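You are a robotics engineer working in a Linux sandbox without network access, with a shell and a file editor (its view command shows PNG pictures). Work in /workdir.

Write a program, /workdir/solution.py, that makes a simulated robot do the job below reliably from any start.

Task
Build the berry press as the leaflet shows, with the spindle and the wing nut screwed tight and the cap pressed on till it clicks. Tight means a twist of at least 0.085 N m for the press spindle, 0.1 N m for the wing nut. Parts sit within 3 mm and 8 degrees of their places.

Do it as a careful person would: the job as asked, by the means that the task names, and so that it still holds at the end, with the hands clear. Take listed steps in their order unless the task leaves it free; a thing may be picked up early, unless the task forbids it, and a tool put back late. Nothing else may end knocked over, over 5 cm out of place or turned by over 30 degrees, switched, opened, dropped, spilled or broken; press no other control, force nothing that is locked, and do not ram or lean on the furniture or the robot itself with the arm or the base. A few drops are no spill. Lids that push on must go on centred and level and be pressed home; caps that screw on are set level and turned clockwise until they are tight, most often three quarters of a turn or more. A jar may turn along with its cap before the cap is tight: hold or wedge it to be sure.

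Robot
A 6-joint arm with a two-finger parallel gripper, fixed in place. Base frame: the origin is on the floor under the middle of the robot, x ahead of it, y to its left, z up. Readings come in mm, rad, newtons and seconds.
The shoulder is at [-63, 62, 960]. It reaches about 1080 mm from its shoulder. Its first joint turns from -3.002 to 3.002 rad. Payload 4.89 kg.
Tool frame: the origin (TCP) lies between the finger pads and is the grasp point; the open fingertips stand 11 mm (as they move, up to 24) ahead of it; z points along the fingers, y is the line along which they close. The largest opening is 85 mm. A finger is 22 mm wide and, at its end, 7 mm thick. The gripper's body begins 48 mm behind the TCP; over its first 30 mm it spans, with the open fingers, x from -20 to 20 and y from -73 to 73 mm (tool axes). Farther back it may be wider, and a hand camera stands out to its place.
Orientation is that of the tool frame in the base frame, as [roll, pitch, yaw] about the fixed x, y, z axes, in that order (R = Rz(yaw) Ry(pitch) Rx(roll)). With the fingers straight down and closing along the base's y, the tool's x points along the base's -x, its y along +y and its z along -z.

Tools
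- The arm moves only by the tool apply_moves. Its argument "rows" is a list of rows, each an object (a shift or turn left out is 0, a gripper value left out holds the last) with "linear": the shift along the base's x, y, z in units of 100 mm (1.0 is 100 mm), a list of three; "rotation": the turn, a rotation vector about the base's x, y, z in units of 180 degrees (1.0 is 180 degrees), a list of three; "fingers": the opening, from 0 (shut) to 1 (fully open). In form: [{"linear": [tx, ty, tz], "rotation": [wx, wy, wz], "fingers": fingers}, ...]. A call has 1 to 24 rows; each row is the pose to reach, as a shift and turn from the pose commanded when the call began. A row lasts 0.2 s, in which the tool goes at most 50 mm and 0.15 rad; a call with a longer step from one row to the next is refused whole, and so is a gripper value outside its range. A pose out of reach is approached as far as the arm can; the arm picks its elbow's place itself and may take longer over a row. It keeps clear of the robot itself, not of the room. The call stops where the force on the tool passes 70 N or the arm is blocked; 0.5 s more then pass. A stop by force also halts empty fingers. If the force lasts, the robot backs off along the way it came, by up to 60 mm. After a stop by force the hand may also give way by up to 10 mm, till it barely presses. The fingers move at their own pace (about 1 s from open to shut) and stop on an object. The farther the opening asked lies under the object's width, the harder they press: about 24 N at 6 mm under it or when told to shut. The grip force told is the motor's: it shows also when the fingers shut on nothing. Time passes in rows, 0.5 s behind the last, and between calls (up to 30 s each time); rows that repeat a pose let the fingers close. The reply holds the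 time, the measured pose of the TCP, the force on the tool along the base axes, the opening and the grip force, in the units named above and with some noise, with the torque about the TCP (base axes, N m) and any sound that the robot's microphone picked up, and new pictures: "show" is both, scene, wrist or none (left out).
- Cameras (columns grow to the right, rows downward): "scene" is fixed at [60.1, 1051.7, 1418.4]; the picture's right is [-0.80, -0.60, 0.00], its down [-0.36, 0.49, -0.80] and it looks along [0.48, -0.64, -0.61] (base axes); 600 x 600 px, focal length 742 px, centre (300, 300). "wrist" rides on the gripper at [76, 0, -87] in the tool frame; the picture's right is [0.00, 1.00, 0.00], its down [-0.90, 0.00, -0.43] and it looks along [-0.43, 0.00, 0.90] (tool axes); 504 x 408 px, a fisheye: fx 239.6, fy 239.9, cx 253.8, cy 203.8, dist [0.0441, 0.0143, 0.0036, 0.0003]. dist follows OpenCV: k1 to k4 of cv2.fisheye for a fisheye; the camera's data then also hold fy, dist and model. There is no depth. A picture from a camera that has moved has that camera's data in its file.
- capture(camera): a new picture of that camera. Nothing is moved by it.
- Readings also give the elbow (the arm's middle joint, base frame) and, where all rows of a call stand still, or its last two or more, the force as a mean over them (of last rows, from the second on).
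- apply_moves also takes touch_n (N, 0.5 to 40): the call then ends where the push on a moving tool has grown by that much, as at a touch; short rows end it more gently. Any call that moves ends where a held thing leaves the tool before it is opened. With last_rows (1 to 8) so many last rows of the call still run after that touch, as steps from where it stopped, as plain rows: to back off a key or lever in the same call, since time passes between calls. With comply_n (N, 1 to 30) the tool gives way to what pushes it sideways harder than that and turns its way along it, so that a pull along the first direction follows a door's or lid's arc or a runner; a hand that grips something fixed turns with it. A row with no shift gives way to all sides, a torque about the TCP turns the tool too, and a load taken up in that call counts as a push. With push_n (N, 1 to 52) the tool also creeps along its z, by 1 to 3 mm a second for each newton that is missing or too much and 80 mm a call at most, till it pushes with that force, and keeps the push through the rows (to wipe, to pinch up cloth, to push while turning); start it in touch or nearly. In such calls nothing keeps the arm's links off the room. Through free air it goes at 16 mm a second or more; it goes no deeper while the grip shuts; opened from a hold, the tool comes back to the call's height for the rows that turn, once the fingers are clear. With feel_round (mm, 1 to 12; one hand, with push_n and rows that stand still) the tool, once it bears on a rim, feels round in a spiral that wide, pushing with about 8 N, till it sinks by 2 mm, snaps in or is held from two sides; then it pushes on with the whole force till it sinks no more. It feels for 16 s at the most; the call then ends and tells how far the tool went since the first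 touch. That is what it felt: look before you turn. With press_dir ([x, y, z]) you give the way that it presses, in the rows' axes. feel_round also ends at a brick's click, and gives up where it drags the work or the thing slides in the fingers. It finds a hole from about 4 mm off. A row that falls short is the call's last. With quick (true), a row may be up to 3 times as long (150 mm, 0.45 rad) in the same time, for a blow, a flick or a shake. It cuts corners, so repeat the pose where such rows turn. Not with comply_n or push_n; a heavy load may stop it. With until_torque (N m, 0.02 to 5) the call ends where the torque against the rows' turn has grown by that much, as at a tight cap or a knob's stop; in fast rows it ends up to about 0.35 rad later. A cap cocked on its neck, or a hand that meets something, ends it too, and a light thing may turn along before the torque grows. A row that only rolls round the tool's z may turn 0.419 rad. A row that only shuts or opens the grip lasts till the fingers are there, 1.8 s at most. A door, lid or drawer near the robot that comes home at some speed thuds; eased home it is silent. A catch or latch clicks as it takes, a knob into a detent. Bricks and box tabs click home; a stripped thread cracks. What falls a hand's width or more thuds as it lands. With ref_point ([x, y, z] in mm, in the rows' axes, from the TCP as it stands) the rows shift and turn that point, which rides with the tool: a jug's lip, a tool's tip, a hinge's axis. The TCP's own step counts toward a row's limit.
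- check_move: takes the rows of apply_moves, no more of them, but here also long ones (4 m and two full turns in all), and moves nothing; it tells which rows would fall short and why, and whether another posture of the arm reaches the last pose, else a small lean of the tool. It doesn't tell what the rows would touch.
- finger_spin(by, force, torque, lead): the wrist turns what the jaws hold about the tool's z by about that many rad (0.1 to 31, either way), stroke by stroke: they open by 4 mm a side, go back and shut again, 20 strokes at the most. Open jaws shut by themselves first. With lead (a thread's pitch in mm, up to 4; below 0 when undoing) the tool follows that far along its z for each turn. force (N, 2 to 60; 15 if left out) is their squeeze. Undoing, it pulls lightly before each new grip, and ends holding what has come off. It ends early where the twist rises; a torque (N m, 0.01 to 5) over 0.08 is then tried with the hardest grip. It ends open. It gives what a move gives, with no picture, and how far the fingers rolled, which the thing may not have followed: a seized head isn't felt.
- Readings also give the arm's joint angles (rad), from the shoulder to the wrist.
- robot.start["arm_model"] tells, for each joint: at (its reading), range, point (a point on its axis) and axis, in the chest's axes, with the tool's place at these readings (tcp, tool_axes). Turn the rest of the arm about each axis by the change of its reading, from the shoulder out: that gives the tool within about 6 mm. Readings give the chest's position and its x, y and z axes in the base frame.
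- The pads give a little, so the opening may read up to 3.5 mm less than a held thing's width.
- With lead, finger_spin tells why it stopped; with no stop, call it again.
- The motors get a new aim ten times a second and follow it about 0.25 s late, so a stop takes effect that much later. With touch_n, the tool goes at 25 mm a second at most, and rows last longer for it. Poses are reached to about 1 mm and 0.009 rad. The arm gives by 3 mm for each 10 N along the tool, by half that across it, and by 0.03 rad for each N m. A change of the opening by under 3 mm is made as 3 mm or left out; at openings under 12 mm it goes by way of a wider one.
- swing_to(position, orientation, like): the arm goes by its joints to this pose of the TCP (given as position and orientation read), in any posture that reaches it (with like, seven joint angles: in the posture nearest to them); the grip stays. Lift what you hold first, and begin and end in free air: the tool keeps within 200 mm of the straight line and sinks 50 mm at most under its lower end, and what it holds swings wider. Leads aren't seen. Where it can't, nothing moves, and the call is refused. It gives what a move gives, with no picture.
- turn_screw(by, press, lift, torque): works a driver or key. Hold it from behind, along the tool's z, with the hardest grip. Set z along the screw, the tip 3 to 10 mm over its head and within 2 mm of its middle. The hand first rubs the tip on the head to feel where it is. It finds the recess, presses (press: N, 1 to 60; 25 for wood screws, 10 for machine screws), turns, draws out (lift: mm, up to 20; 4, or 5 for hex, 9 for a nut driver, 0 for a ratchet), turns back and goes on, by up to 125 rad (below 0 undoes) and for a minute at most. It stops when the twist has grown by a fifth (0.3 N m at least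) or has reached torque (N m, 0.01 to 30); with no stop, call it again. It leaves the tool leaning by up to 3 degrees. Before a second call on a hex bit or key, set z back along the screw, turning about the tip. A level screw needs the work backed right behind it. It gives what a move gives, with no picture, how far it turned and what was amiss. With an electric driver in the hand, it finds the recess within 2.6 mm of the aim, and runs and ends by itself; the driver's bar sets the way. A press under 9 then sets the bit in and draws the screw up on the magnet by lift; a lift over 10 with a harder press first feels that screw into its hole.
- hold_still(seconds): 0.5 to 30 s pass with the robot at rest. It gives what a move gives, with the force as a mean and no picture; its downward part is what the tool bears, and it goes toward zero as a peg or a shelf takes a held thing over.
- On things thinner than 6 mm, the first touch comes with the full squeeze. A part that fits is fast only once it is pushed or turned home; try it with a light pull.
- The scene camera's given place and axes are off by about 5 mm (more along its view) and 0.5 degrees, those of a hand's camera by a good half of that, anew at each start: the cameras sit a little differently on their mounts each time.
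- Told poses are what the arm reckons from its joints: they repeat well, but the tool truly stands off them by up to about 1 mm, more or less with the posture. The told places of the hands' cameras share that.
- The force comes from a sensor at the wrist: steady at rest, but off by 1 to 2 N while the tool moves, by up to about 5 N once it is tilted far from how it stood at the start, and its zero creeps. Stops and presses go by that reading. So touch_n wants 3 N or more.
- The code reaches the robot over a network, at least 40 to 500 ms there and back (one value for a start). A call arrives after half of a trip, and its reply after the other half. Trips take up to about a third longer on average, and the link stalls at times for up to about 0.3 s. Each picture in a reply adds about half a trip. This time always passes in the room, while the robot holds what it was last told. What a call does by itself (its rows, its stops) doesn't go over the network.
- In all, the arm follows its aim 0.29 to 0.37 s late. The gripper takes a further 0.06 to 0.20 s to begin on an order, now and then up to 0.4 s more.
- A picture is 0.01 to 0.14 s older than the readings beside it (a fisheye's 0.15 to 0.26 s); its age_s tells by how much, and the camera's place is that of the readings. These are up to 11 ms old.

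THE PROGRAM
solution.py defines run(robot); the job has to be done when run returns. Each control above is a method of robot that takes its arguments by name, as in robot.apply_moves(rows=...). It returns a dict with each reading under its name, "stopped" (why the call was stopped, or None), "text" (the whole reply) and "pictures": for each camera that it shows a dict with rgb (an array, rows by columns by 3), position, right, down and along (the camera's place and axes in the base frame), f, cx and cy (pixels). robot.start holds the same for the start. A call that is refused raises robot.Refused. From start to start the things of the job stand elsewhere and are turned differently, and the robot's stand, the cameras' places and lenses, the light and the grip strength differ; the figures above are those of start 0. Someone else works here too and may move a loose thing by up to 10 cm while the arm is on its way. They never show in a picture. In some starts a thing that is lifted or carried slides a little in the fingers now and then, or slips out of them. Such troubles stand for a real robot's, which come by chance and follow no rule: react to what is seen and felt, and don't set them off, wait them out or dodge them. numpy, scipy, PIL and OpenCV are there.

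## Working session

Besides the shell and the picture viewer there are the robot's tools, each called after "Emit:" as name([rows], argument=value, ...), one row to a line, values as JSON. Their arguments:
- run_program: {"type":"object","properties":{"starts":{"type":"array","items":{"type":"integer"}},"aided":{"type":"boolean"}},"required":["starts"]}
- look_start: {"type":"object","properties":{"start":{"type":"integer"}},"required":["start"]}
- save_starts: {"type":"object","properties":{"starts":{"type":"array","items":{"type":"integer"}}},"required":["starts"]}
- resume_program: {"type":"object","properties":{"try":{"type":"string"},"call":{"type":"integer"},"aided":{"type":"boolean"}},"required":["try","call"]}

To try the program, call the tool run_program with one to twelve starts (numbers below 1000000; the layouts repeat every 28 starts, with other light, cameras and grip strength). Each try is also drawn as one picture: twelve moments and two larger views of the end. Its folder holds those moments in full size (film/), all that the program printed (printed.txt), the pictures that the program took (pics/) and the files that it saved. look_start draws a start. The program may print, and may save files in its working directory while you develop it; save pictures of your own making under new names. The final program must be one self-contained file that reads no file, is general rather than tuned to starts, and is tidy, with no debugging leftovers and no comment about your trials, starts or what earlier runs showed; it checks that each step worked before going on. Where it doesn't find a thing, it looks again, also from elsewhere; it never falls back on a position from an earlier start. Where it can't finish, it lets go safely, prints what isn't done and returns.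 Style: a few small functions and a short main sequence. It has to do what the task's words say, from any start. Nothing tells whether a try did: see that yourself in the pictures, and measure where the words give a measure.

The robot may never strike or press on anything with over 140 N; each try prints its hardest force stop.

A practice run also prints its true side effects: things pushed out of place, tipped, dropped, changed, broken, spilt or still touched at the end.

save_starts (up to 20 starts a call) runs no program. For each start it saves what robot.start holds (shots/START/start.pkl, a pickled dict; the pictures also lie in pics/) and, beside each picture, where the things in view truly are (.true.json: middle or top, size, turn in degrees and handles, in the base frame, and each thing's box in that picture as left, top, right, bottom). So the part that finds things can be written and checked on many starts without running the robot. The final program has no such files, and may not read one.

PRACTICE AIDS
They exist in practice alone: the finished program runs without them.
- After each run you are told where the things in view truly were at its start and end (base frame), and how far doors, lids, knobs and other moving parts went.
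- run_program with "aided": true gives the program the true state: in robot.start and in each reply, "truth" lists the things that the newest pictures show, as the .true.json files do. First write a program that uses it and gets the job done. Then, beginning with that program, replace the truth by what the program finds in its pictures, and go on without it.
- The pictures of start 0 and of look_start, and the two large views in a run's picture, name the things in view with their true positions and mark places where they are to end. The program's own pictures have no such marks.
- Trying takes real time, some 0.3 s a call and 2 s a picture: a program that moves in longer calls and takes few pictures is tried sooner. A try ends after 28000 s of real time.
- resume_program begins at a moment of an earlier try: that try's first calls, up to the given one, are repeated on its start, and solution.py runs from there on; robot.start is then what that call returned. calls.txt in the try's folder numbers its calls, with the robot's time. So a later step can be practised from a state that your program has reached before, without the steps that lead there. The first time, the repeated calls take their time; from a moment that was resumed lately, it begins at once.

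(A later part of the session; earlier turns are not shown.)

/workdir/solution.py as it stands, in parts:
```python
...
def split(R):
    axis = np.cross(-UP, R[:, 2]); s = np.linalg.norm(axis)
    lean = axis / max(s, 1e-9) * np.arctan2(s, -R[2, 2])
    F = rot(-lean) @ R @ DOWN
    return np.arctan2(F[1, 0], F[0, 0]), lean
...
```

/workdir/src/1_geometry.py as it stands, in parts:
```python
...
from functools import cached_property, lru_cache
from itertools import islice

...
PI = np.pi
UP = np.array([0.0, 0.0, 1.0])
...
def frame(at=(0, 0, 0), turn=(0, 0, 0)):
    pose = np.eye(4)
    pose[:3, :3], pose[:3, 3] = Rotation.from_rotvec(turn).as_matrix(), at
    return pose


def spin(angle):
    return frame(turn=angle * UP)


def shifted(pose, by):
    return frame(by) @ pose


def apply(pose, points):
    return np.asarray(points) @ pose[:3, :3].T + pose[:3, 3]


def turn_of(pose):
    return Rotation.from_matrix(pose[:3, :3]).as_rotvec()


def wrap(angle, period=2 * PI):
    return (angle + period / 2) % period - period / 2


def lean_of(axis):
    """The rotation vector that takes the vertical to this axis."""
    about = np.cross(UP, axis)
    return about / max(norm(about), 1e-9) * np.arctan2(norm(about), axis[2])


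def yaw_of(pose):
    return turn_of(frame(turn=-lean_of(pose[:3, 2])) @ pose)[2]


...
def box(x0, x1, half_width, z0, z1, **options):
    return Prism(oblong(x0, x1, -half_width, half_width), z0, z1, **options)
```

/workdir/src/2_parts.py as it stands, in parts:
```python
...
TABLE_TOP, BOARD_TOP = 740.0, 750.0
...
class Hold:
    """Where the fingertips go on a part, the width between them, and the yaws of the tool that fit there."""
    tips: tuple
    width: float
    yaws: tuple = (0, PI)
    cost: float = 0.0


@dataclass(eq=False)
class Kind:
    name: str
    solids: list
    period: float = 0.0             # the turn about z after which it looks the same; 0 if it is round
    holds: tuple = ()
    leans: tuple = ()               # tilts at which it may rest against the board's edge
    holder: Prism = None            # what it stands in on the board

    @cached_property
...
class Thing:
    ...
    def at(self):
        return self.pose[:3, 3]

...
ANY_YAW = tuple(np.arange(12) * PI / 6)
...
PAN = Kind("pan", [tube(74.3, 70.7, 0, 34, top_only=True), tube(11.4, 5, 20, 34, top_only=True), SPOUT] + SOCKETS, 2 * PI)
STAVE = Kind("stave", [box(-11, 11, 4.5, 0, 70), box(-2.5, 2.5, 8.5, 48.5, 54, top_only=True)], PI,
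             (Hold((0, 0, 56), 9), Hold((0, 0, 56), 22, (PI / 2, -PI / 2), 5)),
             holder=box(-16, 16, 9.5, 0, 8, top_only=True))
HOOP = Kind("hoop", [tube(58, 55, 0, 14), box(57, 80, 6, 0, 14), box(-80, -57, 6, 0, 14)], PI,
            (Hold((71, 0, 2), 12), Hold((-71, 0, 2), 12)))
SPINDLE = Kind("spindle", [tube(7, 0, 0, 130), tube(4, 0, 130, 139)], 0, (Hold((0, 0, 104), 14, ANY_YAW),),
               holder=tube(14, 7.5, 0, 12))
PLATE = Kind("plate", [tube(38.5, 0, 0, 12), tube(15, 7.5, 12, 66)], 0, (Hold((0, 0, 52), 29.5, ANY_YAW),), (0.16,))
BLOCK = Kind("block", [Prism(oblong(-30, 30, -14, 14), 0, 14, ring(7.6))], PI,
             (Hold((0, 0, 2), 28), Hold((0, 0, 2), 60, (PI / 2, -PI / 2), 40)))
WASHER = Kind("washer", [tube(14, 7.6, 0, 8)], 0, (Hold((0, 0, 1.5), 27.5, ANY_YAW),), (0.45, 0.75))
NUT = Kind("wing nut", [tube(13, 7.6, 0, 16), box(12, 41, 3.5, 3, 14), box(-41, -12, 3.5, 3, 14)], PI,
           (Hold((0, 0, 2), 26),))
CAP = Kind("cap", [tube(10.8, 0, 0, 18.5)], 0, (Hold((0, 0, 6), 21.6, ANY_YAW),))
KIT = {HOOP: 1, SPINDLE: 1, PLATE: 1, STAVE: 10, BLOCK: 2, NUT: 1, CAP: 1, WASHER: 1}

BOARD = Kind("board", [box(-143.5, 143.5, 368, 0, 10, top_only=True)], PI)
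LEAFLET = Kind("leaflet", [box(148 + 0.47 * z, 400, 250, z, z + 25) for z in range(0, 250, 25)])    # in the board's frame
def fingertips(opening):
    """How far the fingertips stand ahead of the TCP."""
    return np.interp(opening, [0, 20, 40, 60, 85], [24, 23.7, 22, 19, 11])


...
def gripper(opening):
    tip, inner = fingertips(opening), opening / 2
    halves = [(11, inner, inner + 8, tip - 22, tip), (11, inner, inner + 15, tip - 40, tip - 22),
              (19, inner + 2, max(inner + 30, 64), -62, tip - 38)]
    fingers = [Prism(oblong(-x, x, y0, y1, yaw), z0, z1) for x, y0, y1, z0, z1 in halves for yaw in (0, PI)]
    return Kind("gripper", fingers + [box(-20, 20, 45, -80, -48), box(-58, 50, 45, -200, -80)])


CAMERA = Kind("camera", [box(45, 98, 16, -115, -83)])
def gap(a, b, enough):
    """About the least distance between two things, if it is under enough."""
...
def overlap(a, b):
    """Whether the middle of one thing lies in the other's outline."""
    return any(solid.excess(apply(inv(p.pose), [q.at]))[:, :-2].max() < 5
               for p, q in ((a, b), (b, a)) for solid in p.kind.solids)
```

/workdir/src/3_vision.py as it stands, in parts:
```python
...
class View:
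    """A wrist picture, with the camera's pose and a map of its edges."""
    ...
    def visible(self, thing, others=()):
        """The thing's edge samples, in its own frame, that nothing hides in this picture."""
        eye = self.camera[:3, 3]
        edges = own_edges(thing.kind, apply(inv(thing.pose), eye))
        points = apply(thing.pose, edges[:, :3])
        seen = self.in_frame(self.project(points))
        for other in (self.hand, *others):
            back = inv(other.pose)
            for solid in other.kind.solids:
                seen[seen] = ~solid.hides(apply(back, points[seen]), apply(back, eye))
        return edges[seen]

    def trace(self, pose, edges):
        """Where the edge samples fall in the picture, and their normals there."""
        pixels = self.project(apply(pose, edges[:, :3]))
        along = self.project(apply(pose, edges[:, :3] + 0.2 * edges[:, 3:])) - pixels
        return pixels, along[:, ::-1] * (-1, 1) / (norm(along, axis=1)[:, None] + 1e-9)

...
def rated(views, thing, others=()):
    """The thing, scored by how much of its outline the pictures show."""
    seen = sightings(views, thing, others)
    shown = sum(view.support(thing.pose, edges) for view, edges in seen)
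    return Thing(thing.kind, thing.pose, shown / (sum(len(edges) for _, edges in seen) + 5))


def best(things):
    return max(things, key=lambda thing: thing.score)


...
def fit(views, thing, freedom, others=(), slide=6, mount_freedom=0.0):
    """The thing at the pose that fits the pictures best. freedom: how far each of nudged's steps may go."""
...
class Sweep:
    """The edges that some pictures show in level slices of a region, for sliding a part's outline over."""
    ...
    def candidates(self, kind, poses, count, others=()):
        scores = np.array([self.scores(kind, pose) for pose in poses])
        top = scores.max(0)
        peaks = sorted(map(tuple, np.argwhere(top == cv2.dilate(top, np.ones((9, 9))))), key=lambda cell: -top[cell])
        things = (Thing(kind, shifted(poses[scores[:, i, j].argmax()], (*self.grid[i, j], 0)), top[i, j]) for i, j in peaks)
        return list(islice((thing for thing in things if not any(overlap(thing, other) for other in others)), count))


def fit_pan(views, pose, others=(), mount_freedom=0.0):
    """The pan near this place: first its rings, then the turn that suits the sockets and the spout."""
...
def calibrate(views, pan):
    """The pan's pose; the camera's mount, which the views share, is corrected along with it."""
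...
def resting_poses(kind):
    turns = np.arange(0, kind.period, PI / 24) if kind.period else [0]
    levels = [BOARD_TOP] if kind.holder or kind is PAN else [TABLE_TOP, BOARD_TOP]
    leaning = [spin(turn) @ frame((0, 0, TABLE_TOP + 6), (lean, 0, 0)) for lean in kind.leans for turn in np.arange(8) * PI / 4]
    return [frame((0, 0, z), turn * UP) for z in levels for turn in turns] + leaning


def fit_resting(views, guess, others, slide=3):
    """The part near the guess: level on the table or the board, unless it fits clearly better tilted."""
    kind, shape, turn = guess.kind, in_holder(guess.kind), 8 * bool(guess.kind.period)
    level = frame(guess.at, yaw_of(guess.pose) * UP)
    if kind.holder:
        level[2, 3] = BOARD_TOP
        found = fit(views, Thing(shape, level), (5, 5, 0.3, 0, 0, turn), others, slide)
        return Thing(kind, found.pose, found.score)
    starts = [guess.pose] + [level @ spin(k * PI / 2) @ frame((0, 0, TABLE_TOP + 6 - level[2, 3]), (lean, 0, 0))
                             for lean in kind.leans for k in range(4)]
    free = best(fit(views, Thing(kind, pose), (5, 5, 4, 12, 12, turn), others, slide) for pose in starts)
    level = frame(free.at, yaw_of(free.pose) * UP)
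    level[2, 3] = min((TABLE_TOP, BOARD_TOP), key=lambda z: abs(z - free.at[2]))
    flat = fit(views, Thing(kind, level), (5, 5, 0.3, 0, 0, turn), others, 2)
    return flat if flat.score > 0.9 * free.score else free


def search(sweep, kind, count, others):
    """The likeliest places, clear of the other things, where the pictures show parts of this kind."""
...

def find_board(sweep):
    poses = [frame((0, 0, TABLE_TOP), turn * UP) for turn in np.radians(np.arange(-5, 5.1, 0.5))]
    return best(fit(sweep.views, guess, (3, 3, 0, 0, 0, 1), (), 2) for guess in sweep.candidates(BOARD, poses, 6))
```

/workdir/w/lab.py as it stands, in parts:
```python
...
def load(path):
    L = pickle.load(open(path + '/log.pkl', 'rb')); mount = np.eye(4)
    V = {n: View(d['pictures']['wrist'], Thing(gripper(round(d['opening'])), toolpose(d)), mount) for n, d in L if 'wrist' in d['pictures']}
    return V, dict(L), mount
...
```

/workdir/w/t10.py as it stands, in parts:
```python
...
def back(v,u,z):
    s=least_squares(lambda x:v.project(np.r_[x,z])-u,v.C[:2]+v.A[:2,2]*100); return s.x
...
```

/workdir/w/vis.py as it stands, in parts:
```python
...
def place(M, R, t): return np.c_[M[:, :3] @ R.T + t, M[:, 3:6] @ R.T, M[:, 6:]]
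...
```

```bash
cd /workdir && cat > src/4_arm.py <<'E'


# ---------------------------------------------------------------- the arm

DOWN = frame(turn=(0, PI, 0))
SHOULDER = np.array([60.0, 0.0, 960.0])     # on the first joint's axis


class Trouble(Exception):
    """A step did not work out."""


def tool(at, yaw, lean=(0, 0, 0)):
    return frame(at, lean) @ spin(yaw) @ DOWN


def raised(pose, height):
    return shifted(pose, height * UP)


def bearing(point):
    """The way that the arm faces when its wrist is over this point."""
    x, y = point[:2] - SHOULDER[:2]
    return np.arctan2(y, x) - np.arcsin(min(133.3 / np.hypot(x, y), 1))


def strain(pose):
    """A cost under 4 for poses that the arm reaches with ease, rising steeply toward its limits."""
    wrist = pose[:3, 3] - 242 * pose[:3, 2]
    side = spin(bearing(wrist))[:3, 1]
    out = np.cross(pose[:3, 2], side)
    stretch = norm(wrist - 99.7 * out / norm(out) - 133.3 * side - SHOULDER)
    roll = abs(np.arctan2(out @ pose[:3, 1], -out @ pose[:3, 0]))
    return max(stretch - 793, 160 - stretch, 0) ** 2 + 2e3 * max(roll - 2.6, 0) + roll


def between(start, goal, step=45, turn=0.135):
    """Evenly spaced poses up to the goal; the hand rolls the way that its last joint allows."""
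    ends = []
    for pose in (start, goal):
        facing = bearing(pose[:3, 3])
        ends.append(np.r_[pose[:3, 3], facing + wrap(yaw_of(pose @ DOWN) - facing), lean_of(-pose[:3, 2])])
    change = ends[1] - ends[0]
    count = int(np.ceil(max(norm(change[:3]) / step, norm(change[3:]) / turn, 1)))
    return [tool(q[:3], q[3], q[4:]) for q in np.linspace(*ends, count + 1)[1:]]


def viewpoint(point, offset):
    """A pose from which the point lies at this offset in the tool's axes, leaning outward if it is far."""
    poses = [tool(point, bearing(point)) @ frame(turn=(0, -lean, 0)) @ frame(-np.array(offset))
             for lean in np.arange(0, 0.8, 0.1)]
    return min(poses, key=lambda pose: strain(pose) + 50 * (1 + pose[2, 2]))


class Arm:
    """The robot, moved by poses in the base frame."""

    def __init__(self, robot):
        self.robot, self.mount, self.heard = robot, np.eye(4), set()
        self.read(robot.start)
        self.aim = self.pose

    def read(self, reply):
        self.reply, self.opening = reply, reply["opening"]
        self.pose = frame(reply["position"], Rotation.from_euler("xyz", reply["orientation"]).as_rotvec())
        self.heard.add(str(reply.get("heard")))

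    def call(self, control, **arguments):
        """Runs a control that moves the tool as it sees fit."""
        self.read(getattr(self.robot, control)(**arguments))
        self.aim = self.pose

    def follow(self, path, opening=None, **options):
        """Runs along the poses; tells whether it came to their end."""
        fingers = {} if opening is None else {"fingers": min(opening, 85) / 85}
        for first in range(0, len(path), 24):
            poses = path[first:first + 24]
            rows = [dict(linear=list((pose[:3, 3] - self.aim[:3, 3]) / 100),
                         rotation=list(turn_of(pose @ inv(self.aim)) / PI), **fingers) for pose in poses]
            self.call("apply_moves", rows=rows, **options)
            miss = inv(poses[-1]) @ self.pose
            shift, turn = norm(miss[:3, 3]), norm(turn_of(miss))
            if self.reply["stopped"]:
                return False
            if shift < 1.5 and turn < 0.02:
                self.aim = poses[-1] @ frame(miss[:3, 3] / 2, turn_of(miss) / 2)
            elif first + 24 < len(path) and (shift > 30 or turn > 0.1):
                return False
        return True

    def move(self, goal, opening=None, step=45, turn=0.135, **options):
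        return self.follow(between(self.aim, goal, step, turn) + [goal], opening, **options)

    def feel_to(self, goal):
        """Moves gently till the goal or a touch; tells how far above the goal it is then."""
        self.move(goal, step=3.5, touch_n=4)
        return self.pose[2, 3] - goal[2, 3]

    def press(self, force, **options):
        self.call("apply_moves", rows=[{}] * 8, push_n=force, **options)

    def set_fingers(self, opening):
        self.follow([self.aim], opening)

    def view(self):
        picture = self.robot.capture(camera="wrist")["pictures"]["wrist"]
        return View(picture, Thing(gripper(round(self.opening)), self.pose), self.mount)
E
cat > src/5_bench.py <<'E'


# ---------------------------------------------------------------- the bench

WORK_AREA = (200, -100), (790, 1000)
SURVEYS = ([(400, y) for y in range(850, 0, -160)] + [(560, y) for y in range(110, 800, 160)],
           [(600, y) for y in range(830, 0, -160)] + [(360, y) for y in range(110, 950, 160)])
SURE = 0.2      # the score from which a part counts as seen


class Bench:
    """What is known of the things on the bench, and the ways to move and look among them."""

    def __init__(self, robot):
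        self.arm = Arm(robot)
        self.furniture = [Thing(TABLE, frame((700, 500, TABLE_TOP)))]
        self.loose, self.pan = [], None
        self.built = []     # the parts in the press, with their poses in the pan's frame
        self.load = None    # the part in the hand, with its pose in the tool's frame

    def things(self, but=None):
        built = [Thing(part.kind, self.pan.pose @ part.pose) for part in self.built]
        return [thing for thing in [self.pan] + self.loose + built if thing not in (None, but)]

    def carried(self, pose):
        return [Thing(self.load.kind, pose @ self.load.pose)] if self.load else []

    def gaps(self, pose, opening, enough, but=None):
        """The room between the hand, with its load, and each thing."""
        hand = [Thing(gripper(round(opening)), pose), Thing(CAMERA, pose)] + self.carried(pose)
        return np.array([min(gap(part, thing, enough) for part in hand) for thing in self.furniture + self.things(but)])

    def clear_height(self, pose, opening, room):
        lifts = (lift for lift in range(0, 200, 10) if self.gaps(raised(pose, lift), opening, room).min() >= room)
        return pose[2, 3] + next(lifts, 200)

    def travel(self, goal, opening=None):
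        """Goes to the goal over whatever stands in the way."""
        arm = self.arm
        path = [arm.aim] + between(arm.aim, goal, 40)
        heights = np.array([pose[2, 3] for pose in path])
        for k, pose in enumerate(path[1:-1], 1):
            height = self.clear_height(pose, max(opening or 0, arm.opening), 18)
            if height > pose[2, 3]:
                heights[k - 1:k + 2] = heights[k - 1:k + 2].clip(height)
        heights = np.minimum(np.maximum.accumulate(heights), np.maximum.accumulate(heights[::-1])[::-1])
        path = [raised(pose, height - pose[2, 3]) for pose, height in zip(path, heights)]
        corners = [arm.aim, path[0]] + path + [path[-1], goal]
        rows = [pose for start, end in zip(corners, corners[1:]) for pose in between(start, end)]
        if not arm.follow(rows, opening) or norm(arm.pose[:3, 3] - goal[:3, 3]) > 5:
            raise Trouble(f"the arm stopped on its way: {arm.reply['stopped']}")

    def view_from(self, pose):
        opening = None if self.load else 85
        self.travel(raised(pose, self.clear_height(pose, 85, 25) - pose[2, 3]), opening)
        return self.arm.view()

    def close_views(self, thing):
        points = thing.points
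        middle, height = (points.min(0) + points.max(0)) / 2, np.ptp(points[:, 2])
        poses = [viewpoint(middle, (20, side, 65 + height / 2)) for side in (-45, 45)]
        return [self.view_from(pose) for pose in sorted(poses, key=lambda pose: norm(pose[:3, 3] - self.arm.aim[:3, 3]))]

    def survey(self, places):
        return [self.view_from(viewpoint(np.array([x, y, BOARD_TOP]), (35, 0, 215))) for x, y in places]

    def calibrate_on(self, pan):
        top, views = pan.at + 39 * UP, []
        for ahead, height, yaw, lean in ((40, 116, 2.4, 0), (20, 130, 0.8, 0), (-15, 116, 0, 0.5), (60, 116, -0.8, 0), (0, 116, -2.4, 0)):
            pose = frame(top, (bearing(top) + yaw) * UP) @ frame((ahead, 0, height), (0, -lean, 0)) @ DOWN
            views.append(self.view_from(pose))
        return calibrate(views, pan)

    def take_stock(self):
        """Finds the board, the pan and the parts; looks a second time, from elsewhere, if any is in doubt."""
        views = []
        for places in SURVEYS:
            views += self.survey(places)
            if not self.pan:
                sweep = Sweep(views, *WORK_AREA)
                self.furniture[1:] = [Thing(LEAFLET, find_board(sweep).pose)]
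                pan = self.calibrate_on(sweep.candidates(PAN, resting_poses(PAN), 1, self.furniture[1:])[0])
                if pan.score < SURE:
                    continue
                self.pan = pan
            sweep, self.loose = Sweep(views, *WORK_AREA), []
            board = find_board(sweep)
            self.furniture[1:] = [Thing(LEAFLET, board.pose), board]
            for kind, count in KIT.items():
                self.loose += search(sweep, kind, count, self.furniture[1:2] + self.things())[:count]
            if len(self.loose) == sum(KIT.values()) and min(part.score for part in self.loose) > SURE:
                return
        if not self.pan:
            raise Trouble("the pan was not found")

    def refit(self, views, thing):
        """The thing as these pictures show it, scored by the worst of them."""
        others = self.things(but=thing) + self.carried(self.arm.pose)
        found = fit_pan(views, thing.pose, others) if thing is self.pan else fit_resting(views, thing, others, 8)
        return Thing(thing.kind, found.pose, min(rated([view], found, others).score for view in views))

    def locate(self, thing):
        """Measures where a thing is now; where it is not found, looks round the place and then everywhere."""
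        for places in (None, None, *SURVEYS, ()):
            found = self.refit(self.close_views(thing), thing)
            if found.score > SURE:
                thing.pose = found.pose
                return
            if places != ():
                middle = thing.at[:2]
                area = WORK_AREA if places else (middle - 150, middle + 150)
                sweep = Sweep(self.survey(places or middle + [(-60, -70), (40, 0), (-60, 70)]), *area)
                thing.pose = best(search(sweep, thing.kind, 1, self.furniture[1:2] + self.things(but=thing)) or [thing]).pose
        raise Trouble(f"the {thing.kind.name} was not found")

    def has_stayed(self, thing, view):
        """Whether a new picture shows the thing where it was measured."""
        others = self.things(but=thing) + self.carried(self.arm.pose)
        found = fit([view], thing, (3, 3, 0, 0, 0, 4 * bool(thing.kind.period)), others, 6)
        return found.score > 0.6 * SURE and norm(found.points - thing.points, axis=1).max() < 2.5
E
cat > src/6_build.py <<'E'


# ---------------------------------------------------------------- picking and placing

SLACK = 14      # how much wider than a part the fingers open


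def crowding(bench, pose, opening, but=None):
    gaps = bench.gaps(pose, opening, 10, but)
    return ((10 - gaps) ** 2).sum() + 500 * (0.8 - gaps).clip(0).sum()


def placings(kind, seat, in_hand):
    """The tool's poses that bring a held part to its seat, the easiest first."""
    turns = np.arange(0, 2 * PI, kind.period or PI / 6)
    return sorted((seat @ spin(turn) @ inv(in_hand) for turn in turns), key=lambda pose: strain(raised(pose, 60)))


def choose_grip(bench, part, seat):
    """The tool's pose and the part's width for the grip with most room and ease, both here and at the seat."""
    grips = []
    for hold, lean in product(part.kind.holds, (0, -0.2, 0.2, -0.4, 0.4)):
        for yaw in hold.yaws:
            tips = frame(hold.tips + 11 * abs(np.sin(lean)) * UP, yaw * UP) @ frame(turn=(0, lean, 0))
            grip = tips @ frame(fingertips(hold.width) * UP) @ DOWN
            here, there = part.pose @ grip, placings(part.kind, seat, inv(grip))[0]
            lifted = raised(here, np.ptp(part.kind.points[:, 2]) + 20)
            cost = hold.cost + 60 * abs(lean) + strain(here) + strain(lifted) + strain(raised(there, 60))
            grips.append((cost, here, there, hold.width))
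    choice = np.inf, None, None
    for cost, here, there, width in sorted(grips, key=lambda grip: grip[0]):
        if cost < choice[0]:
            cost += crowding(bench, here, width + SLACK, part) + crowding(bench, there, width + SLACK, part)
            choice = min(choice, (cost, here, width), key=lambda grip: grip[0])
    return choice[1:]


def pick(bench, part, seat):
    arm = bench.arm
    bench.locate(part)
    grip, width = choose_grip(bench, part, seat)
    above = grip @ frame((0, 0, -12 - (apply(inv(grip), part.points)[:, 2].min() - fingertips(width)) * -1))
    bench.travel(above, width + SLACK)
    if not bench.has_stayed(part, arm.view()):
        raise Trouble(f"the {part.kind.name} has moved")
    if arm.feel_to(grip) > 3:
        raise Trouble(f"the fingers met something at the {part.kind.name}")
    arm.set_fingers(0)
    if abs(arm.opening - width) > 3:
        raise Trouble(f"the fingers missed the {part.kind.name}")
    in_hand = inv(arm.pose) @ part.pose
    in_hand[1, 3] -= (in_hand @ inv(part.pose) @ grip)[1, 3]
    bench.loose.remove(part)
    bench.load, bench.taken = Thing(part.kind, in_hand), (grip, width)
    arm.move(raised(grip, 20), step=10)


def recheck_load(bench, view):
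    """Measures how the part sits in the fingers; tells whether that is still as it was."""
    held = bench.carried(bench.arm.pose)[0]
    closing = bench.load.pose[1, :3] ** 2
    found = fit([view], held, np.r_[0.2 + (1 - closing) * (1, 1, 4), 0.3 + 6 * closing], (), 8)
    if found.score > 0.6 * SURE:
        bench.load.pose = inv(bench.arm.pose) @ found.pose
    return norm(found.points - held.points, axis=1).max() < 2.5


def bring_over(bench, seat):
    """Brings the held part over its seat; gives the tool's pose that sets it there."""
    for _ in range(5):
        goal = placings(bench.load.kind, bench.pan.pose @ seat, bench.load.pose)[0]
        top = max(thing.points[:, 2].max() for thing in bench.things() if overlap(thing, bench.pan))
        bench.travel(raised(goal, top + 12 - bench.carried(goal)[0].points[:, 2].min()))
        view = bench.arm.view()
        steady = recheck_load(bench, view)
        if not bench.has_stayed(bench.pan, view):
            bench.locate(bench.pan)
        elif steady:
            return goal
    raise Trouble(f"the {bench.load.kind.name} could not be lined up")
E
```

```text
(no output)
```

```bash
cd /workdir && python3 - <<'E'
b=open('src/6_build.py').read()
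i=b.index('def placings')
b=b[:i]+'''def easiest_way(seat, period, in_hand):
    """Of the turns at which a part fits its seat, the one that the arm reaches best."""
    ways = [seat @ spin(turn) for turn in np.arange(0, 2 * PI, period or PI / 6)]
    return min(ways, key=lambda way: strain(raised(way @ inv(in_hand), 60)))


def choose_grip(bench, part, seat):
    """The tool's pose and the part's width for the grip with most room and ease, both here and at the seat."""
    kind, grips = part.kind, []
    for hold, lean in product(kind.holds, (0, -0.2, 0.2, -0.4, 0.4)):
        for yaw in hold.yaws:
            tips = frame(hold.tips + 11 * abs(np.sin(lean)) * UP, yaw * UP) @ frame(turn=(0, lean, 0))
            grip = tips @ frame(fingertips(hold.width) * UP) @ DOWN
            here, there = part.pose @ grip, easiest_way(seat, kind.period, inv(grip)) @ grip
            poses = here, raised(here, np.ptp(kind.points[:, 2]) + 20), raised(there, 60)
            grips.append((hold.cost + 60 * abs(lean) + sum(map(strain, poses)), here, there, hold.width))
    choice = np.inf, None, None
    for cost, here, there, width in sorted(grips, key=lambda grip: grip[0]):
        if cost < choice[0]:
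            cost += crowding(bench, here, width + SLACK, part) + crowding(bench, there, width + SLACK, part)
            choice = min(choice, (cost, here, width), key=lambda grip: grip[0])
    return choice[1:]


def pick(bench, part, seat):
    arm, name = bench.arm, part.kind.name
    bench.locate(part)
    grip, width = choose_grip(bench, part, seat)
    above = grip @ frame((apply(inv(grip), part.points)[:, 2].min() - fingertips(width) - 12) * UP)
    bench.travel(above, width + SLACK)
    if not bench.has_stayed(part, arm.view()):
        raise Trouble(f"the {name} has moved")
    short = arm.feel_to(grip)
    if arm.reply["stopped"]:
        arm.move(raised(arm.pose, 1.5))
    if short < 3:
        arm.set_fingers(0)
    if short >= 3 or abs(arm.opening - width) > 3:
        arm.set_fingers(width + SLACK)
        arm.move(above)
        raise Trouble(f"the fingers missed the {name}")
    in_hand = frame((inv(arm.pose) @ grip)[:3, 3] * (1, 0, 1)) @ inv(grip) @ part.pose
    if not part.kind.period:
        in_hand = in_hand @ spin(np.arctan2(-in_hand[1, 0], in_hand[1, 1]))
    bench.loose.remove(part)
    bench.load = Load(part.kind, in_hand, width=width, taken_at=arm.pose)
    arm.move(raised(grip, 20), step=10)


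def measure_load(bench, view):
    """Measures how the part sits in the fingers; tells whether that is much as it was."""
    held, closing = bench.carried(bench.arm.pose)[0], bench.load.pose[1, :3] ** 2
    found = fit([view], held, np.r_[0.2 + (1 - closing) * (1, 1, 4), 0.3 + 6 * closing], (), 8)
    if found.score > 0.6 * SURE:
        bench.load.pose = inv(bench.arm.pose) @ found.pose
    return norm(found.points - held.points, axis=1).max() < 2.5


def line_up(bench, seat, period):
    """Brings the held part over its seat; gives the tool's pose that sets it there."""
    arm, load = bench.arm, bench.load
    for _ in range(5):
        way = easiest_way(bench.pan.pose @ seat, period, load.pose)
        lift = bench.press_top() + 12 - way[2, 3]
        bench.travel(raised(way @ inv(load.pose), lift))
        view = arm.view()
        steady = measure_load(bench, view)
        if not bench.has_stayed(bench.pan, view):
            bench.locate(bench.pan)
        elif steady:
            arm.move(raised(way @ inv(load.pose), lift - 4))
            return way @ inv(load.pose)
    raise Trouble(f"the {load.kind.name} could not be lined up")


def insert(bench, seat, period):
    """Lowers the held part to its seat, feeling round for the way in where it catches."""
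    arm = bench.arm
    goal = line_up(bench, seat, period)
    for _ in range(4):
        if arm.feel_to(raised(goal, -2)) < 4.5:
            return
        if arm.opening < 3:
            break
        arm.press(10, feel_round=4, press_dir=[0, 0, -1])
        goal[:2, 3] = arm.pose[:2, 3]
        if arm.pose[2, 3] - goal[2, 3] < 2.5:
            return
    raise Trouble(f"the {bench.load.kind.name} did not go in")


def release(bench):
    bench.arm.set_fingers(bench.load.width + SLACK)
    bench.load = None
    bench.rise()


def confirm(bench, kind, seat):
    """Looks whether the part sits at its seat; if it doesn't, it counts as loose again."""
    expected = Thing(kind, bench.pan.pose @ seat)
    found = fit(bench.close_views(expected), expected, (1, 1, 5, 2, 2, 8 * bool(kind.period)), bench.things(), 6)
    miss = inv(expected.pose) @ found.pose
    if found.score < 0.6 * SURE or norm(miss[:3, 3]) > 3 or norm(turn_of(miss)) > 0.13:
        bench.loose.append(found)
        raise Trouble(f"the {kind.name} is not at its seat")
    bench.built.append(Thing(kind, seat))


# ---------------------------------------------------------------- the steps of the leaflet

def set_on(bench, seat):
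    insert(bench, seat, bench.load.kind.period)
    release(bench)
    return seat


def slide_on(bench, seat):
    """For the plate, whose last few millimetres the palm can't follow past the spindle."""
    set_on(bench, raised(seat, 9))
    return seat


def screw_spindle(bench, seat):
    arm = bench.arm
    insert(bench, raised(seat, 5.5), 0)
    for _ in range(6):
        arm.call("finger_spin", by=15, force=15, torque=SPINDLE_TWIST, lead=1.0)
        if "torque" in str(arm.reply["stopped"]):
            release(bench)
            return seat
    release(bench)
    raise Stuck("the spindle did not come tight")


def turn_till_tight(arm, goal):
    """Rolls the hand on to the goal; tells whether the nut came tight on the way."""
    for _ in range(4):
        if arm.move(goal, turn=0.39, until_torque=NUT_TWIST):
            return False
        if arm.reply["torque"][2] > 0.9 * NUT_TWIST:
            return True
    raise Stuck("the wing nut binds")


def screw_nut(bench, seat):
    """Half a turn at a time, lifting the open fingers over the wings to go back."""
    arm, load, pan = bench.arm, bench.load, bench.pan
    facing = bearing(pan.at) + PI / 2 - yaw_of(DOWN @ load.pose) - yaw_of(pan.pose)
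    insert(bench, raised(seat, 9.4) @ spin(facing), 2 * PI)
    start, lowest = arm.pose, (pan.pose @ seat @ inv(load.pose))[2, 3]
    nut = start @ load.pose
    half_turn = nut @ spin(PI) @ inv(nut)
    arm.follow(between(start, half_turn @ start, turn=0.39), push_n=5)
    for stroke in range(1, 20):
        grip = raised(start, max(-0.75 * stroke, lowest - start[2, 3]))
        arm.set_fingers(load.width + SLACK)
        arm.move(raised(arm.pose, grip[2, 3] + 30 - arm.pose[2, 3]))
        arm.move(raised(grip, 30), turn=0.39)
        arm.move(grip)
        arm.set_fingers(0)
        if turn_till_tight(arm, raised(half_turn @ grip, -0.75)):
            turn = yaw_of(inv(pan.pose) @ arm.pose @ load.pose)
            release(bench)
            return seat @ spin(turn)
    release(bench)
    raise Stuck("the wing nut did not come tight")


def press_cap(bench, seat):
    """Sets the cap on the spindle's tip, then presses it with the shut fingertips till it clicks."""
    arm = bench.arm
    arm.heard.clear()
    set_on(bench, raised(seat, 1.2))
    top = tool(apply(bench.pan.pose @ seat, [0, 0, 18.5 + fingertips(0)]), bearing(bench.pan.at))
    arm.move(raised(top, 25))
    arm.move(raised(top, 15), 0)
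    arm.set_fingers(0)
    arm.feel_to(raised(top, -2))
    for force in (15, 30, 42, 52):
        if not any("snap" in sound or "click" in sound for sound in arm.heard):
            arm.press(force)
    clicked = any("snap" in sound or "click" in sound for sound in arm.heard)
    arm.move(raised(arm.pose, 60))
    if not clicked:
        raise Stuck("the cap did not click")
    return seat


def leaflet_steps():
    """Each part, its seat in the pan's frame and how it is fitted. Every other stave goes in first, to leave room."""
    sockets = [spin(k * PI / 5) @ frame((48.35, 0, 24), PI / 2 * UP) for k in (0, 2, 4, 6, 8, 1, 3, 5, 7, 9)]
    stack = [(HOOP, 78, 0, set_on), (SPINDLE, 24, 0, screw_spindle), (PLATE, 34, 0, slide_on),
             (BLOCK, 100, 0, set_on), (BLOCK, 114, PI / 2, set_on), (WASHER, 128, 0, set_on),
             (NUT, 136, 0, screw_nut), (CAP, 154.7, 0, press_cap)]
    return ([(STAVE, seat, set_on) for seat in sockets]
            + [(kind, frame(height * UP, yaw * UP), action) for kind, height, yaw, action in stack])


def install(bench, kind, seat, action):
    """Fetches a part, the farthest of its kind first, and fits it; tries again after a mishap."""
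    for _ in range(6):
        try:
            if not bench.load:
                parts = [part for part in bench.loose if part.kind is kind]
                if not parts:
                    raise Stuck(f"no {kind.name} was found")
                pick(bench, max(parts, key=lambda part: norm(part.at - SHOULDER)), bench.pan.pose @ seat)
            return confirm(bench, kind, action(bench, seat))
        except Trouble as trouble:
            print(f"Trying again: {trouble}.")
            bench.back_off()
    raise Stuck(f"the {kind.name} could not be fitted")


def put_back(bench):
    """Sets down what the hand still holds, where it was taken."""
    try:
        bench.travel(raised(bench.load.taken_at, 25))
        bench.arm.feel_to(raised(bench.load.taken_at, -5))
    except Trouble:
        bench.arm.feel_to(raised(bench.arm.pose, -200))
    release(bench)


def run(robot):
    bench, steps = Bench(robot), leaflet_steps()
    try:
        bench.take_stock()
        while steps:
            install(bench, *steps[0])
            steps.pop(0)
        print("The press is built.")
    except (Trouble, Stuck, robot.Refused) as reason:
        print(f"Stopped: {reason}. Not done: {', '.join(kind.name for kind, _, _ in steps)}.")
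        bench.back_off()
        if bench.load:
            put_back(bench)
    bench.rise()
'''
b=b.replace('SLACK = 14      # how much wider than a part the fingers open\n','SLACK = 14      # how much wider than a part the fingers open\nSPINDLE_TWIST, NUT_TWIST = 0.12, 0.16       # N m, with a margin over what the task asks\n')
open('src/6_build.py','w').write(b)
a=open('src/4_arm.py').read()
a=a.replace('''    """A step did not work out."""
''','''    """A step did not work out, but may be tried again."""


class Stuck(Exception):
    """The job can't go on."""
''')
open('src/4_arm.py','w').write(a)
c=open('src/5_bench.py').read()
c=c.replace('''class Bench:
''','''@dataclass(eq=False)
class Load(Thing):
    """The part in the hand, with its pose in the tool's frame."""
    width: float = 0.0
    taken_at: np.ndarray = None


class Bench:
''').replace('''        self.loose, self.pan = [], None
''','''        self.loose, self.pan, self.load = [], None, None
''').replace('''        self.load = None    # the part in the hand, with its pose in the tool's frame
''','').replace('''    def view_from(self, pose):''','''    def press_top(self):
        return max(thing.points[:, 2].max() for thing in self.things() if overlap(thing, self.pan))

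    def rise(self):
        """Goes straight up till the hand and its load are clear of everything."""
        arm = self.arm
        arm.move(raised(arm.aim, self.clear_height(arm.aim, arm.opening, 15) - arm.aim[2, 3]), step=20)

    def back_off(self):
        """After a mishap: notes a part that has left the fingers, and gets clear."""
        if self.load and self.arm.opening < self.load.width - 5:
            self.loose.append(Thing(self.load.kind, frame((*self.carried(self.arm.pose)[0].at[:2], BOARD_TOP))))
            self.load = None
        self.rise()

    def view_from(self, pose):''')
open('src/5_bench.py','w').write(c)
p=open('src/2_parts.py').read()
p=p.replace('BOARD = Kind(','TABLE = Kind("table", [box(-700, 700, 900, -40, 0, top_only=True)])\nBOARD = Kind(')
open('src/2_parts.py','w').write(p)
g=open('src/1_geometry.py').read()
g=g.replace("import islice","import islice, product")
open('src/1_geometry.py','w').write(g)
E
echo ok
```

```text
ok
```

```bash
cd /workdir && cat > src/5_bench.py <<'E'


# ---------------------------------------------------------------- the bench

WORK_AREA = (200, -100), (790, 1000)
SURVEYS = ([(400, y) for y in range(850, 0, -160)] + [(560, y) for y in range(110, 800, 160)],
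           [(600, y) for y in range(830, 0, -160)] + [(360, y) for y in range(110, 950, 160)])
SURE = 0.2      # the score from which a thing counts as found
SEEN = 0.12     # the score from which it counts as seen where it was expected
SLACK = 14      # how much wider than a part the fingers open


@dataclass(eq=False)
class Load(Thing):
    """The part in the hand, with its pose in the tool's frame."""
    width: float = 0.0
    taken_at: np.ndarray = None


class Bench:
    """What is known of the things on the bench, and the ways to move and look among them."""

    def __init__(self, robot):
        self.arm = Arm(robot)
        self.board = self.leaflet = self.pan = self.load = None
        self.loose = []
        self.built = []     # the parts in the press, with their poses in the pan's frame

    def things(self, but=None):
        built = [Thing(part.kind, self.pan.pose @ part.pose) for part in self.built]
        return [thing for thing in [self.pan] + self.loose + built if thing not in (None, but)]

    def carried(self, pose):
        return [Thing(self.load.kind, pose @ self.load.pose)] if self.load else []

    def unload(self):
        """Counts the part in the hand as loose again, where it is now."""
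        self.loose += self.carried(self.arm.pose)
        self.load = None

    def press_top(self):
        return max(thing.points[:, 2].max() for thing in self.things() if thing not in self.loose)

    def gaps(self, pose, opening, enough, but=None):
        """The room between the hand, with its load, and each thing."""
        hand = [Thing(gripper(round(opening)), pose), Thing(CAMERA, pose)] + self.carried(pose)
        around = filter(None, [TABLE, self.board, self.leaflet] + self.things(but))
        return np.array([min(gap(part, thing, enough) for part in hand) for thing in around])

    def headroom(self, pose, opening, room):
        """How far the hand has to go up from this pose to have that much room."""
        return next((lift for lift in range(0, 200, 10) if self.gaps(raised(pose, lift), opening, room).min() >= room), 200)

    def rise(self):
        arm = self.arm
        arm.move(raised(arm.aim, self.headroom(arm.aim, arm.opening, 15)), step=20)

    def travel(self, goal, opening=None):
        """Goes to the goal over whatever stands in the way."""
        arm = self.arm
        path = [arm.aim] + between(arm.aim, goal, 40, 0.4)
        heights = np.array([pose[2, 3] for pose in path])
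        for k, pose in enumerate(path[1:-1], 1):
            if lift := self.headroom(pose, max(opening or 0, arm.opening), 18):
                heights[k - 1:k + 2] = heights[k - 1:k + 2].clip(pose[2, 3] + lift)
        heights = np.minimum(np.maximum.accumulate(heights), np.maximum.accumulate(heights[::-1])[::-1])
        path = [raised(pose, height - pose[2, 3]) for pose, height in zip(path, heights)]
        corners = [arm.aim, path[0]] + path + [path[-1], goal]
        rows = [pose for start, end in zip(corners, corners[1:]) for pose in between(start, end)]
        if not arm.follow(rows, opening) or norm(arm.pose[:3, 3] - goal[:3, 3]) > 8:
            raise Trouble(f"the arm stopped on its way ({arm.reply['stopped']})")

    def back_off(self):
        """After a mishap: notes a part that has left the fingers, lets go of what isn't carried, and gets clear."""
        arm = self.arm
        if self.load and arm.opening < self.load.width - 5:
            self.unload()
            self.loose[-1].pose = frame((*self.loose[-1].at[:2], BOARD_TOP))
        if not self.load:
            arm.set_fingers(arm.opening + SLACK)
        self.rise()

    def view_from(self, pose):
        self.travel(raised(pose, self.headroom(pose, 85, 25)), None if self.load else 85)
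        return self.arm.view()

    def close_views(self, thing):
        points = thing.points
        middle, height = (points.min(0) + points.max(0)) / 2, np.ptp(points[:, 2])
        poses = [viewpoint(middle, (20, side, 65 + height / 2)) for side in (-45, 45)]
        return [self.view_from(pose) for pose in sorted(poses, key=lambda pose: norm(pose[:3, 3] - self.arm.aim[:3, 3]))]

    def survey(self, places):
        return [self.view_from(viewpoint(np.array([x, y, BOARD_TOP]), (35, 0, 215))) for x, y in places]

    def find_pan(self, sweep):
        """Looks at the pan from all round, which also tells how the camera sits on its mount."""
        guess = sweep.candidates(PAN, resting_poses(PAN), 1, [self.leaflet])[0]
        stations = (40, 155, 2.4, 0), (20, 165, 0.8, 0), (-15, 155, 0, 0.5), (60, 155, -0.8, 0), (0, 155, -2.4, 0)
        poses = [frame(guess.at, (bearing(guess.at) + yaw) * UP) @ frame((ahead, 0, height), (0, -lean, 0)) @ DOWN
                 for ahead, height, yaw, lean in stations]
        pan = calibrate([self.view_from(pose) for pose in poses], guess)
        return pan if pan.score > SURE else None

    def find_board(self, sweep):
        poses = [frame((0, 0, TABLE_TOP), turn * UP) for turn in np.radians(np.arange(-5, 5.1, 0.5))]
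        self.board = best(fit(sweep.views, guess, (3, 3, 0, 0, 0, 1), (), 2) for guess in sweep.candidates(BOARD, poses, 6))
        self.leaflet = Thing(LEAFLET, self.board.pose)

    def take_stock(self):
        """Finds the board, the pan and the parts; looks a second time, from elsewhere, if any is in doubt."""
        views = []
        for places in SURVEYS:
            views += self.survey(places)
            if not self.pan:
                sweep = Sweep(views, *WORK_AREA)
                self.find_board(sweep)
                self.pan = self.find_pan(sweep)
            sweep, self.loose = Sweep(views, *WORK_AREA), []
            self.find_board(sweep)
            for kind, count in KIT.items():
                self.loose += search(sweep, kind, count, [self.leaflet] + self.things())[:count]
            if self.pan and sum(part.score > SURE for part in self.loose) == sum(KIT.values()):
                return
        if not self.pan:
            raise Stuck("the pan was not found")

    def measure(self, thing):
        """Measures a thing from close by, if two pictures in a row show it at the same place."""
        views = self.close_views(thing)
        others = self.things(but=thing) + self.carried(self.arm.pose)
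        found = fit_pan(views, thing.pose, others) if thing is self.pan else fit_resting(views, thing, others, 8)
        if min(rated([view], found, others).score for view in views) < SURE:
            return False
        thing.pose = found.pose
        return True

    def locate(self, thing):
        """Measures where a thing is now; if it isn't there, looks round the place and then everywhere."""
        for places in (None, None, *SURVEYS):
            if self.measure(thing):
                return
            middle = thing.at[:2]
            area = WORK_AREA if places else (middle - 150, middle + 150)
            sweep = Sweep(self.survey(places or middle + [(-60, -70), (40, 0), (-60, 70)]), *area)
            others = [other for other in [self.leaflet, self.pan] + self.loose if other is not thing]
            thing.pose = best(search(sweep, thing.kind, 1, others) or [thing]).pose
        if not self.measure(thing):
            raise Stuck(f"the {thing.kind.name} was not found")

    def has_stayed(self, thing, view):
        """Whether a new picture shows the thing where it was measured."""
        others = self.things(but=thing) + self.carried(self.arm.pose)
        found = fit([view], thing, (3, 3, 0, 0, 0, 4 * bool(thing.kind.period)), others, 6)
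        return found.score > SEEN and norm(found.points - thing.points, axis=1).max() < 2.5
E
python3 - <<'E'
import re
def sub(path, *pairs):
    s=open(path).read()
    for a,b in pairs:
        assert a in s, a
        s=s.replace(a,b)
    open(path,'w').write(s)
v=open('src/3_vision.py').read(); v=v[:v.index('\n\ndef find_board')]; open('src/3_vision.py','w').write(v)
sub('src/2_parts.py',('TABLE = Kind("table", [box(-700, 700, 900, -40, 0, top_only=True)])','TABLE = Thing(Kind("table", [box(0, 1400, 1400, -40, 0, top_only=True)]), frame(TABLE_TOP * UP))'),
 ('    cost: float = 0.0\n','    cost: float = 0.0\n    leans: tuple = (0, -0.2, 0.2, -0.4, 0.4)\n'),
 ('(Hold((0, 0, 104), 14, ANY_YAW),)','(Hold((0, 0, 104), 14, ANY_YAW, leans=(0,)),)'),('(Hold((0, 0, 2), 26),)','(Hold((0, 0, 2), 26, leans=(0,)),)'))
sub('src/3_vision.py',('''        for other in (self.hand, *others):
            back''','''        ray = thing.at - eye
        for other in (self.hand, *others):
            nearest = eye + ray * np.clip((other.at - eye) @ ray / (ray @ ray), 0, 1)
            if norm(other.at - nearest) > other.kind.radius + thing.kind.radius:
                continue
            back'''),
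('''    if kind.holder:
        level[2, 3]''','''    if guess.at[2] > BOARD_TOP + 15:
        return fit(views, guess, (5, 5, 5, 12, 12, turn), others, slide)
    if kind.holder:
        level[2, 3]'''))
b=open('src/6_build.py').read()
i=b.index('def release'); j=b.index('def leaflet_steps')
b=b[:i]+'''def release(bench, width):
    bench.unload()
    bench.arm.set_fingers(width + SLACK)
    bench.rise()


def sits_at(bench, part, seat):
    """Looks whether a part that was let go sits at its seat."""
    expected = Thing(part.kind, bench.pan.pose @ seat)
    views = bench.close_views(expected)
    found = fit(views, expected, (1, 1, 5, 2, 2, 8 * bool(part.kind.period)), bench.things(but=part), 6)
    part.pose, miss = found.pose, inv(expected.pose) @ found.pose
    return found.score > SEEN and norm(miss[:3, 3]) < 3 and norm(turn_of(miss)) < 0.13


# ---------------------------------------------------------------- the steps of the leaflet

def set_on(bench, seat):
    insert(bench, seat, bench.load.kind.period)
    release(bench, bench.load.width)
    return seat


def slide_on(bench, seat):
    """For the plate, whose last few millimetres the palm can't follow past the spindle."""
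    set_on(bench, raised(seat, 9))
    return seat


def screw_spindle(bench, seat):
    arm, width = bench.arm, bench.load.width
    insert(bench, raised(seat, 5.5), 0)
    bench.unload()
    for _ in range(6):
        arm.call("finger_spin", by=15, force=15, torque=SPINDLE_TWIST, lead=1.0)
        if "torque" in str(arm.reply["stopped"]):
            release(bench, width)
            return seat
    raise Stuck("the spindle did not come tight")


def turn_till_tight(arm, goal):
    """Rolls the hand on to the goal; tells whether the nut came tight on the way."""
    for _ in range(4):
        if arm.move(goal, turn=0.39, until_torque=NUT_TWIST):
            return False
        if arm.reply["torque"][2] > 0.9 * NUT_TWIST:
            return True
    raise Stuck("the wing nut binds")


def screw_nut(bench, seat):
    """Half a turn at a time, lifting the open fingers over the wings to go back."""
    arm, load, pan = bench.arm, bench.load, bench.pan
    insert(bench, raised(seat, 9.4) @ spin(bearing(pan.at) + PI / 2 - yaw_of(pan.pose) + yaw_of(DOWN @ load.pose)), 2 * PI)
    bench.unload()
    half_turn = pan.pose @ spin(PI) @ inv(pan.pose)
    arm.follow(between(arm.aim, half_turn @ arm.aim), push_n=5)
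    home = tool(apply(pan.pose @ seat, [0, 0, 2 + fingertips(load.width)]), bearing(pan.at) + PI / 2)
    for stroke in range(1, 20):
        grip = raised(home, max(9.4 - 0.75 * stroke, 0.75))
        arm.set_fingers(load.width + SLACK)
        arm.move(raised(half_turn @ grip, 30))
        arm.move(raised(grip, 30), turn=0.39)
        arm.move(grip)
        arm.set_fingers(0)
        if turn_till_tight(arm, raised(half_turn @ grip, -0.75)):
            turn = yaw_of(inv(pan.pose) @ arm.pose @ DOWN)
            release(bench, load.width)
            return seat @ spin(turn)
    raise Stuck("the wing nut did not come tight")


def press_cap(bench, seat):
    """Sets the cap on the spindle's tip, then presses it with the shut fingertips till it clicks."""
    arm = bench.arm
    arm.clicked = False
    set_on(bench, raised(seat, 1.2))
    top = tool(apply(bench.pan.pose @ seat, [0, 0, 18.5 + fingertips(0)]), bearing(bench.pan.at))
    arm.move(raised(top, 20))
    arm.set_fingers(0)
    arm.feel_to(raised(top, -2))
    for force in (15, 30, 42, 52):
        if not arm.clicked:
            arm.press(force)
    arm.move(raised(arm.pose, 60))
    if not arm.clicked:
        raise Stuck("the cap did not click")
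    return seat


'''+b[j:]
open('src/6_build.py','w').write(b)
sub('src/6_build.py',('SLACK = 14      # how much wider than a part the fingers open\n',''),('0.6 * SURE','SEEN'),
('''    for hold, lean in product(kind.holds, (0, -0.2, 0.2, -0.4, 0.4)):
        for yaw in hold.yaws:''','''    for hold in kind.holds:
        for yaw, lean in product(hold.yaws, hold.leans):'''),
('''        arm.set_fingers(width + SLACK)
        arm.move(above)
        raise''','''        raise'''),
('''            return confirm(bench, kind, action(bench, seat))
''','''            reached = action(bench, seat)
            if sits_at(bench, bench.loose[-1], reached):
                bench.built.append(Thing(bench.loose.pop().kind, reached))
                return
            raise (Trouble if action in (set_on, slide_on) else Stuck)(f"the {kind.name} is not at its seat")
'''),
('''    release(bench)


def run''','''    release(bench, bench.load.width)


def run'''))
sub('src/4_arm.py',('self.robot, self.mount, self.heard = robot, np.eye(4), set()','self.robot, self.mount, self.clicked = robot, np.eye(4), False'),
('self.heard.add(str(reply.get("heard")))','self.clicked |= any(sound in str(reply.get("heard")) for sound in ("snap", "click"))'))
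E
cat > w/trace.py <<'E'


# ======== DEV TRACE ========
import pickle as _pk, time as _tm, traceback as _tb, builtins as _bi
_LOG, _S = [], dict(fit=None, n=0, t=0.0, calls=0)
np.set_printoptions(precision=1, suppress=True, linewidth=200)
def _p(*a): _bi.print(f"[{_S['t']:6.1f} c{_S['calls']}]", *a)
def _d(t): return f"{t.kind.name} {t.at.round(1)} yaw {np.degrees(yaw_of(t.pose)):.1f} tilt {np.degrees(norm(lean_of(t.pose[:3,2]))):.1f} s {t.score:.2f}"
def _m(a, b):
    m = inv(a) @ b
    return f"d{m[:3,3].round(1)} r{np.degrees(turn_of(m)).round(1)}"
def _wrap(owner, name, after):
    get, put = (owner.get, owner.__setitem__) if isinstance(owner, dict) else (lambda n: getattr(owner, n), lambda n, v: setattr(owner, n, v))
    f = get(name)
    def g(*a, **k):
        r = f(*a, **k); after(r, *a, **k); return r
    put(name, g)
_G = globals()
_wrap(_G, 'fit', lambda r, views, thing, *a, **k: _S.update(fit=(thing.pose.copy(), r)))
def _lastfit(): return f"{_m(_S['fit'][0], _S['fit'][1].pose)} s {_S['fit'][1].score:.2f}"
def _call(r, arm, control, **k):
    y = arm.reply; _S['t'] = y['time']; _S['calls'] += 1
    _LOG.append(('call', _S['calls'], control, {a: b for a, b in k.items() if a != 'rows'}, {a: b for a, b in y.items() if a not in ('pictures', 'truth')}))
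    if y['stopped'] and 'touch_n' not in k or y.get('heard') or control != 'apply_moves' or 'push_n' in k:
        _p('   call', control, {a: b for a, b in k.items() if a != 'rows'}, 'stopped:', y['stopped'], 'heard:', y.get('heard'), y['position'], 'F', y['wrist_force'], 'T', y['torque'], 'o', y['opening'],
           [l for l in y['text'].split('\n') if l.split(':')[0] not in y and l.strip() and l.strip()[0] not in '[]'])
_wrap(Arm, 'call', _call)
def _view(v, arm):
    _S['calls'] += 1; _S['n'] += 1; b = _S.get('bench')
    state = dict(mount=arm.mount.copy(), board=b.board and b.board.pose, pan=b.pan and b.pan.pose, loose=[(t.kind.name, t.pose) for t in b.loose],
                 built=[(t.kind.name, t.pose) for t in b.built], load=b.load and (b.load.kind.name, b.load.pose, b.load.width, b.load.taken_at))
    _LOG.append(('view', _S['calls'], dict(v.lens, rgb=cv2.imencode('.png', v.lens['rgb'])[1]), arm.pose, arm.opening, state))
_wrap(Arm, 'view', _view)
_wrap(Bench, '__init__', lambda r, b, robot: _S.update(bench=b))
def _stock(r, b):
    _p('stock', _d(b.board), '|', _d(b.pan), 'mount', b.arm.mount[:3, 3], turn_of(b.arm.mount) * 100)
    _p('   staves', ' '.join(f'{t.score:.2f}' for t in b.loose if t.kind is STAVE))
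    for t in b.loose:
        if t.kind is not STAVE: _p('  ', _d(t))
_wrap(Bench, 'take_stock', _stock)
_measure = Bench.measure
def _meas(b, thing):
    old = thing.pose; sc = []; r0 = _G['rated']
    def rr(views, *a):
        t = r0(views, *a)
        if len(views) == 1: sc.append(round(float(t.score), 2))
        return t
    _G['rated'] = rr
    try: ok = _measure(b, thing)
    finally: _G['rated'] = r0
    _p('measure', ok, _d(thing), _m(old, thing.pose), sc); return ok
Bench.measure = _meas
_wrap(Bench, 'has_stayed', lambda r, b, t, v: _p('  stayed', t.kind.name, r, _lastfit()))
_wrap(_G, 'measure_load', lambda r, b, v: _p('  load', r, _lastfit(), 'o', b.arm.opening))
_wrap(_G, 'sits_at', lambda r, b, part, seat: _p('  SITS', part.kind.name, r, _lastfit()))
_wrap(_G, 'choose_grip', lambda r, b, part, seat: _p('  grip w', r[1], 'yaw %.0f lean %.0f gap %.1f' % (np.degrees(yaw_of(r[0] @ DOWN)), np.degrees(norm(lean_of(-r[0][:3, 2]))), b.gaps(r[0], r[1] + SLACK, 10, part).min())))
_wrap(Arm, 'feel_to', lambda r, arm, goal: _p('  feel', round(r, 1), 'touch' if arm.reply['stopped'] else '', (arm.pose - goal)[:2, 3], 'F', arm.reply['wrist_force'], 'o', arm.opening))
_run = run
def run(robot):
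    t0 = _tm.process_time()
    try: _run(robot)
    except Exception: _tb.print_exc(file=__import__('sys').stdout)
    _p('cpu', round(_tm.process_time() - t0), 'views', _S['n'])
    _pk.dump(_LOG, open('log.pkl', 'wb'))
E
cat > mk.sh <<'E'
#!/bin/bash
cd /workdir; cat src/[0-9]*.py > solution.py; [ "$1" = final ] || cat w/trace.py $1 >> solution.py; python3 -m pyflakes solution.py 2>/dev/null; python3 -c "import ast;ast.parse(open('/workdir/solution.py').read())"; wc -l solution.py
E
chmod +x mk.sh; ./mk.sh; python3 -c "exec(open('solution.py').read())"
```

```text
1067 solution.py
```

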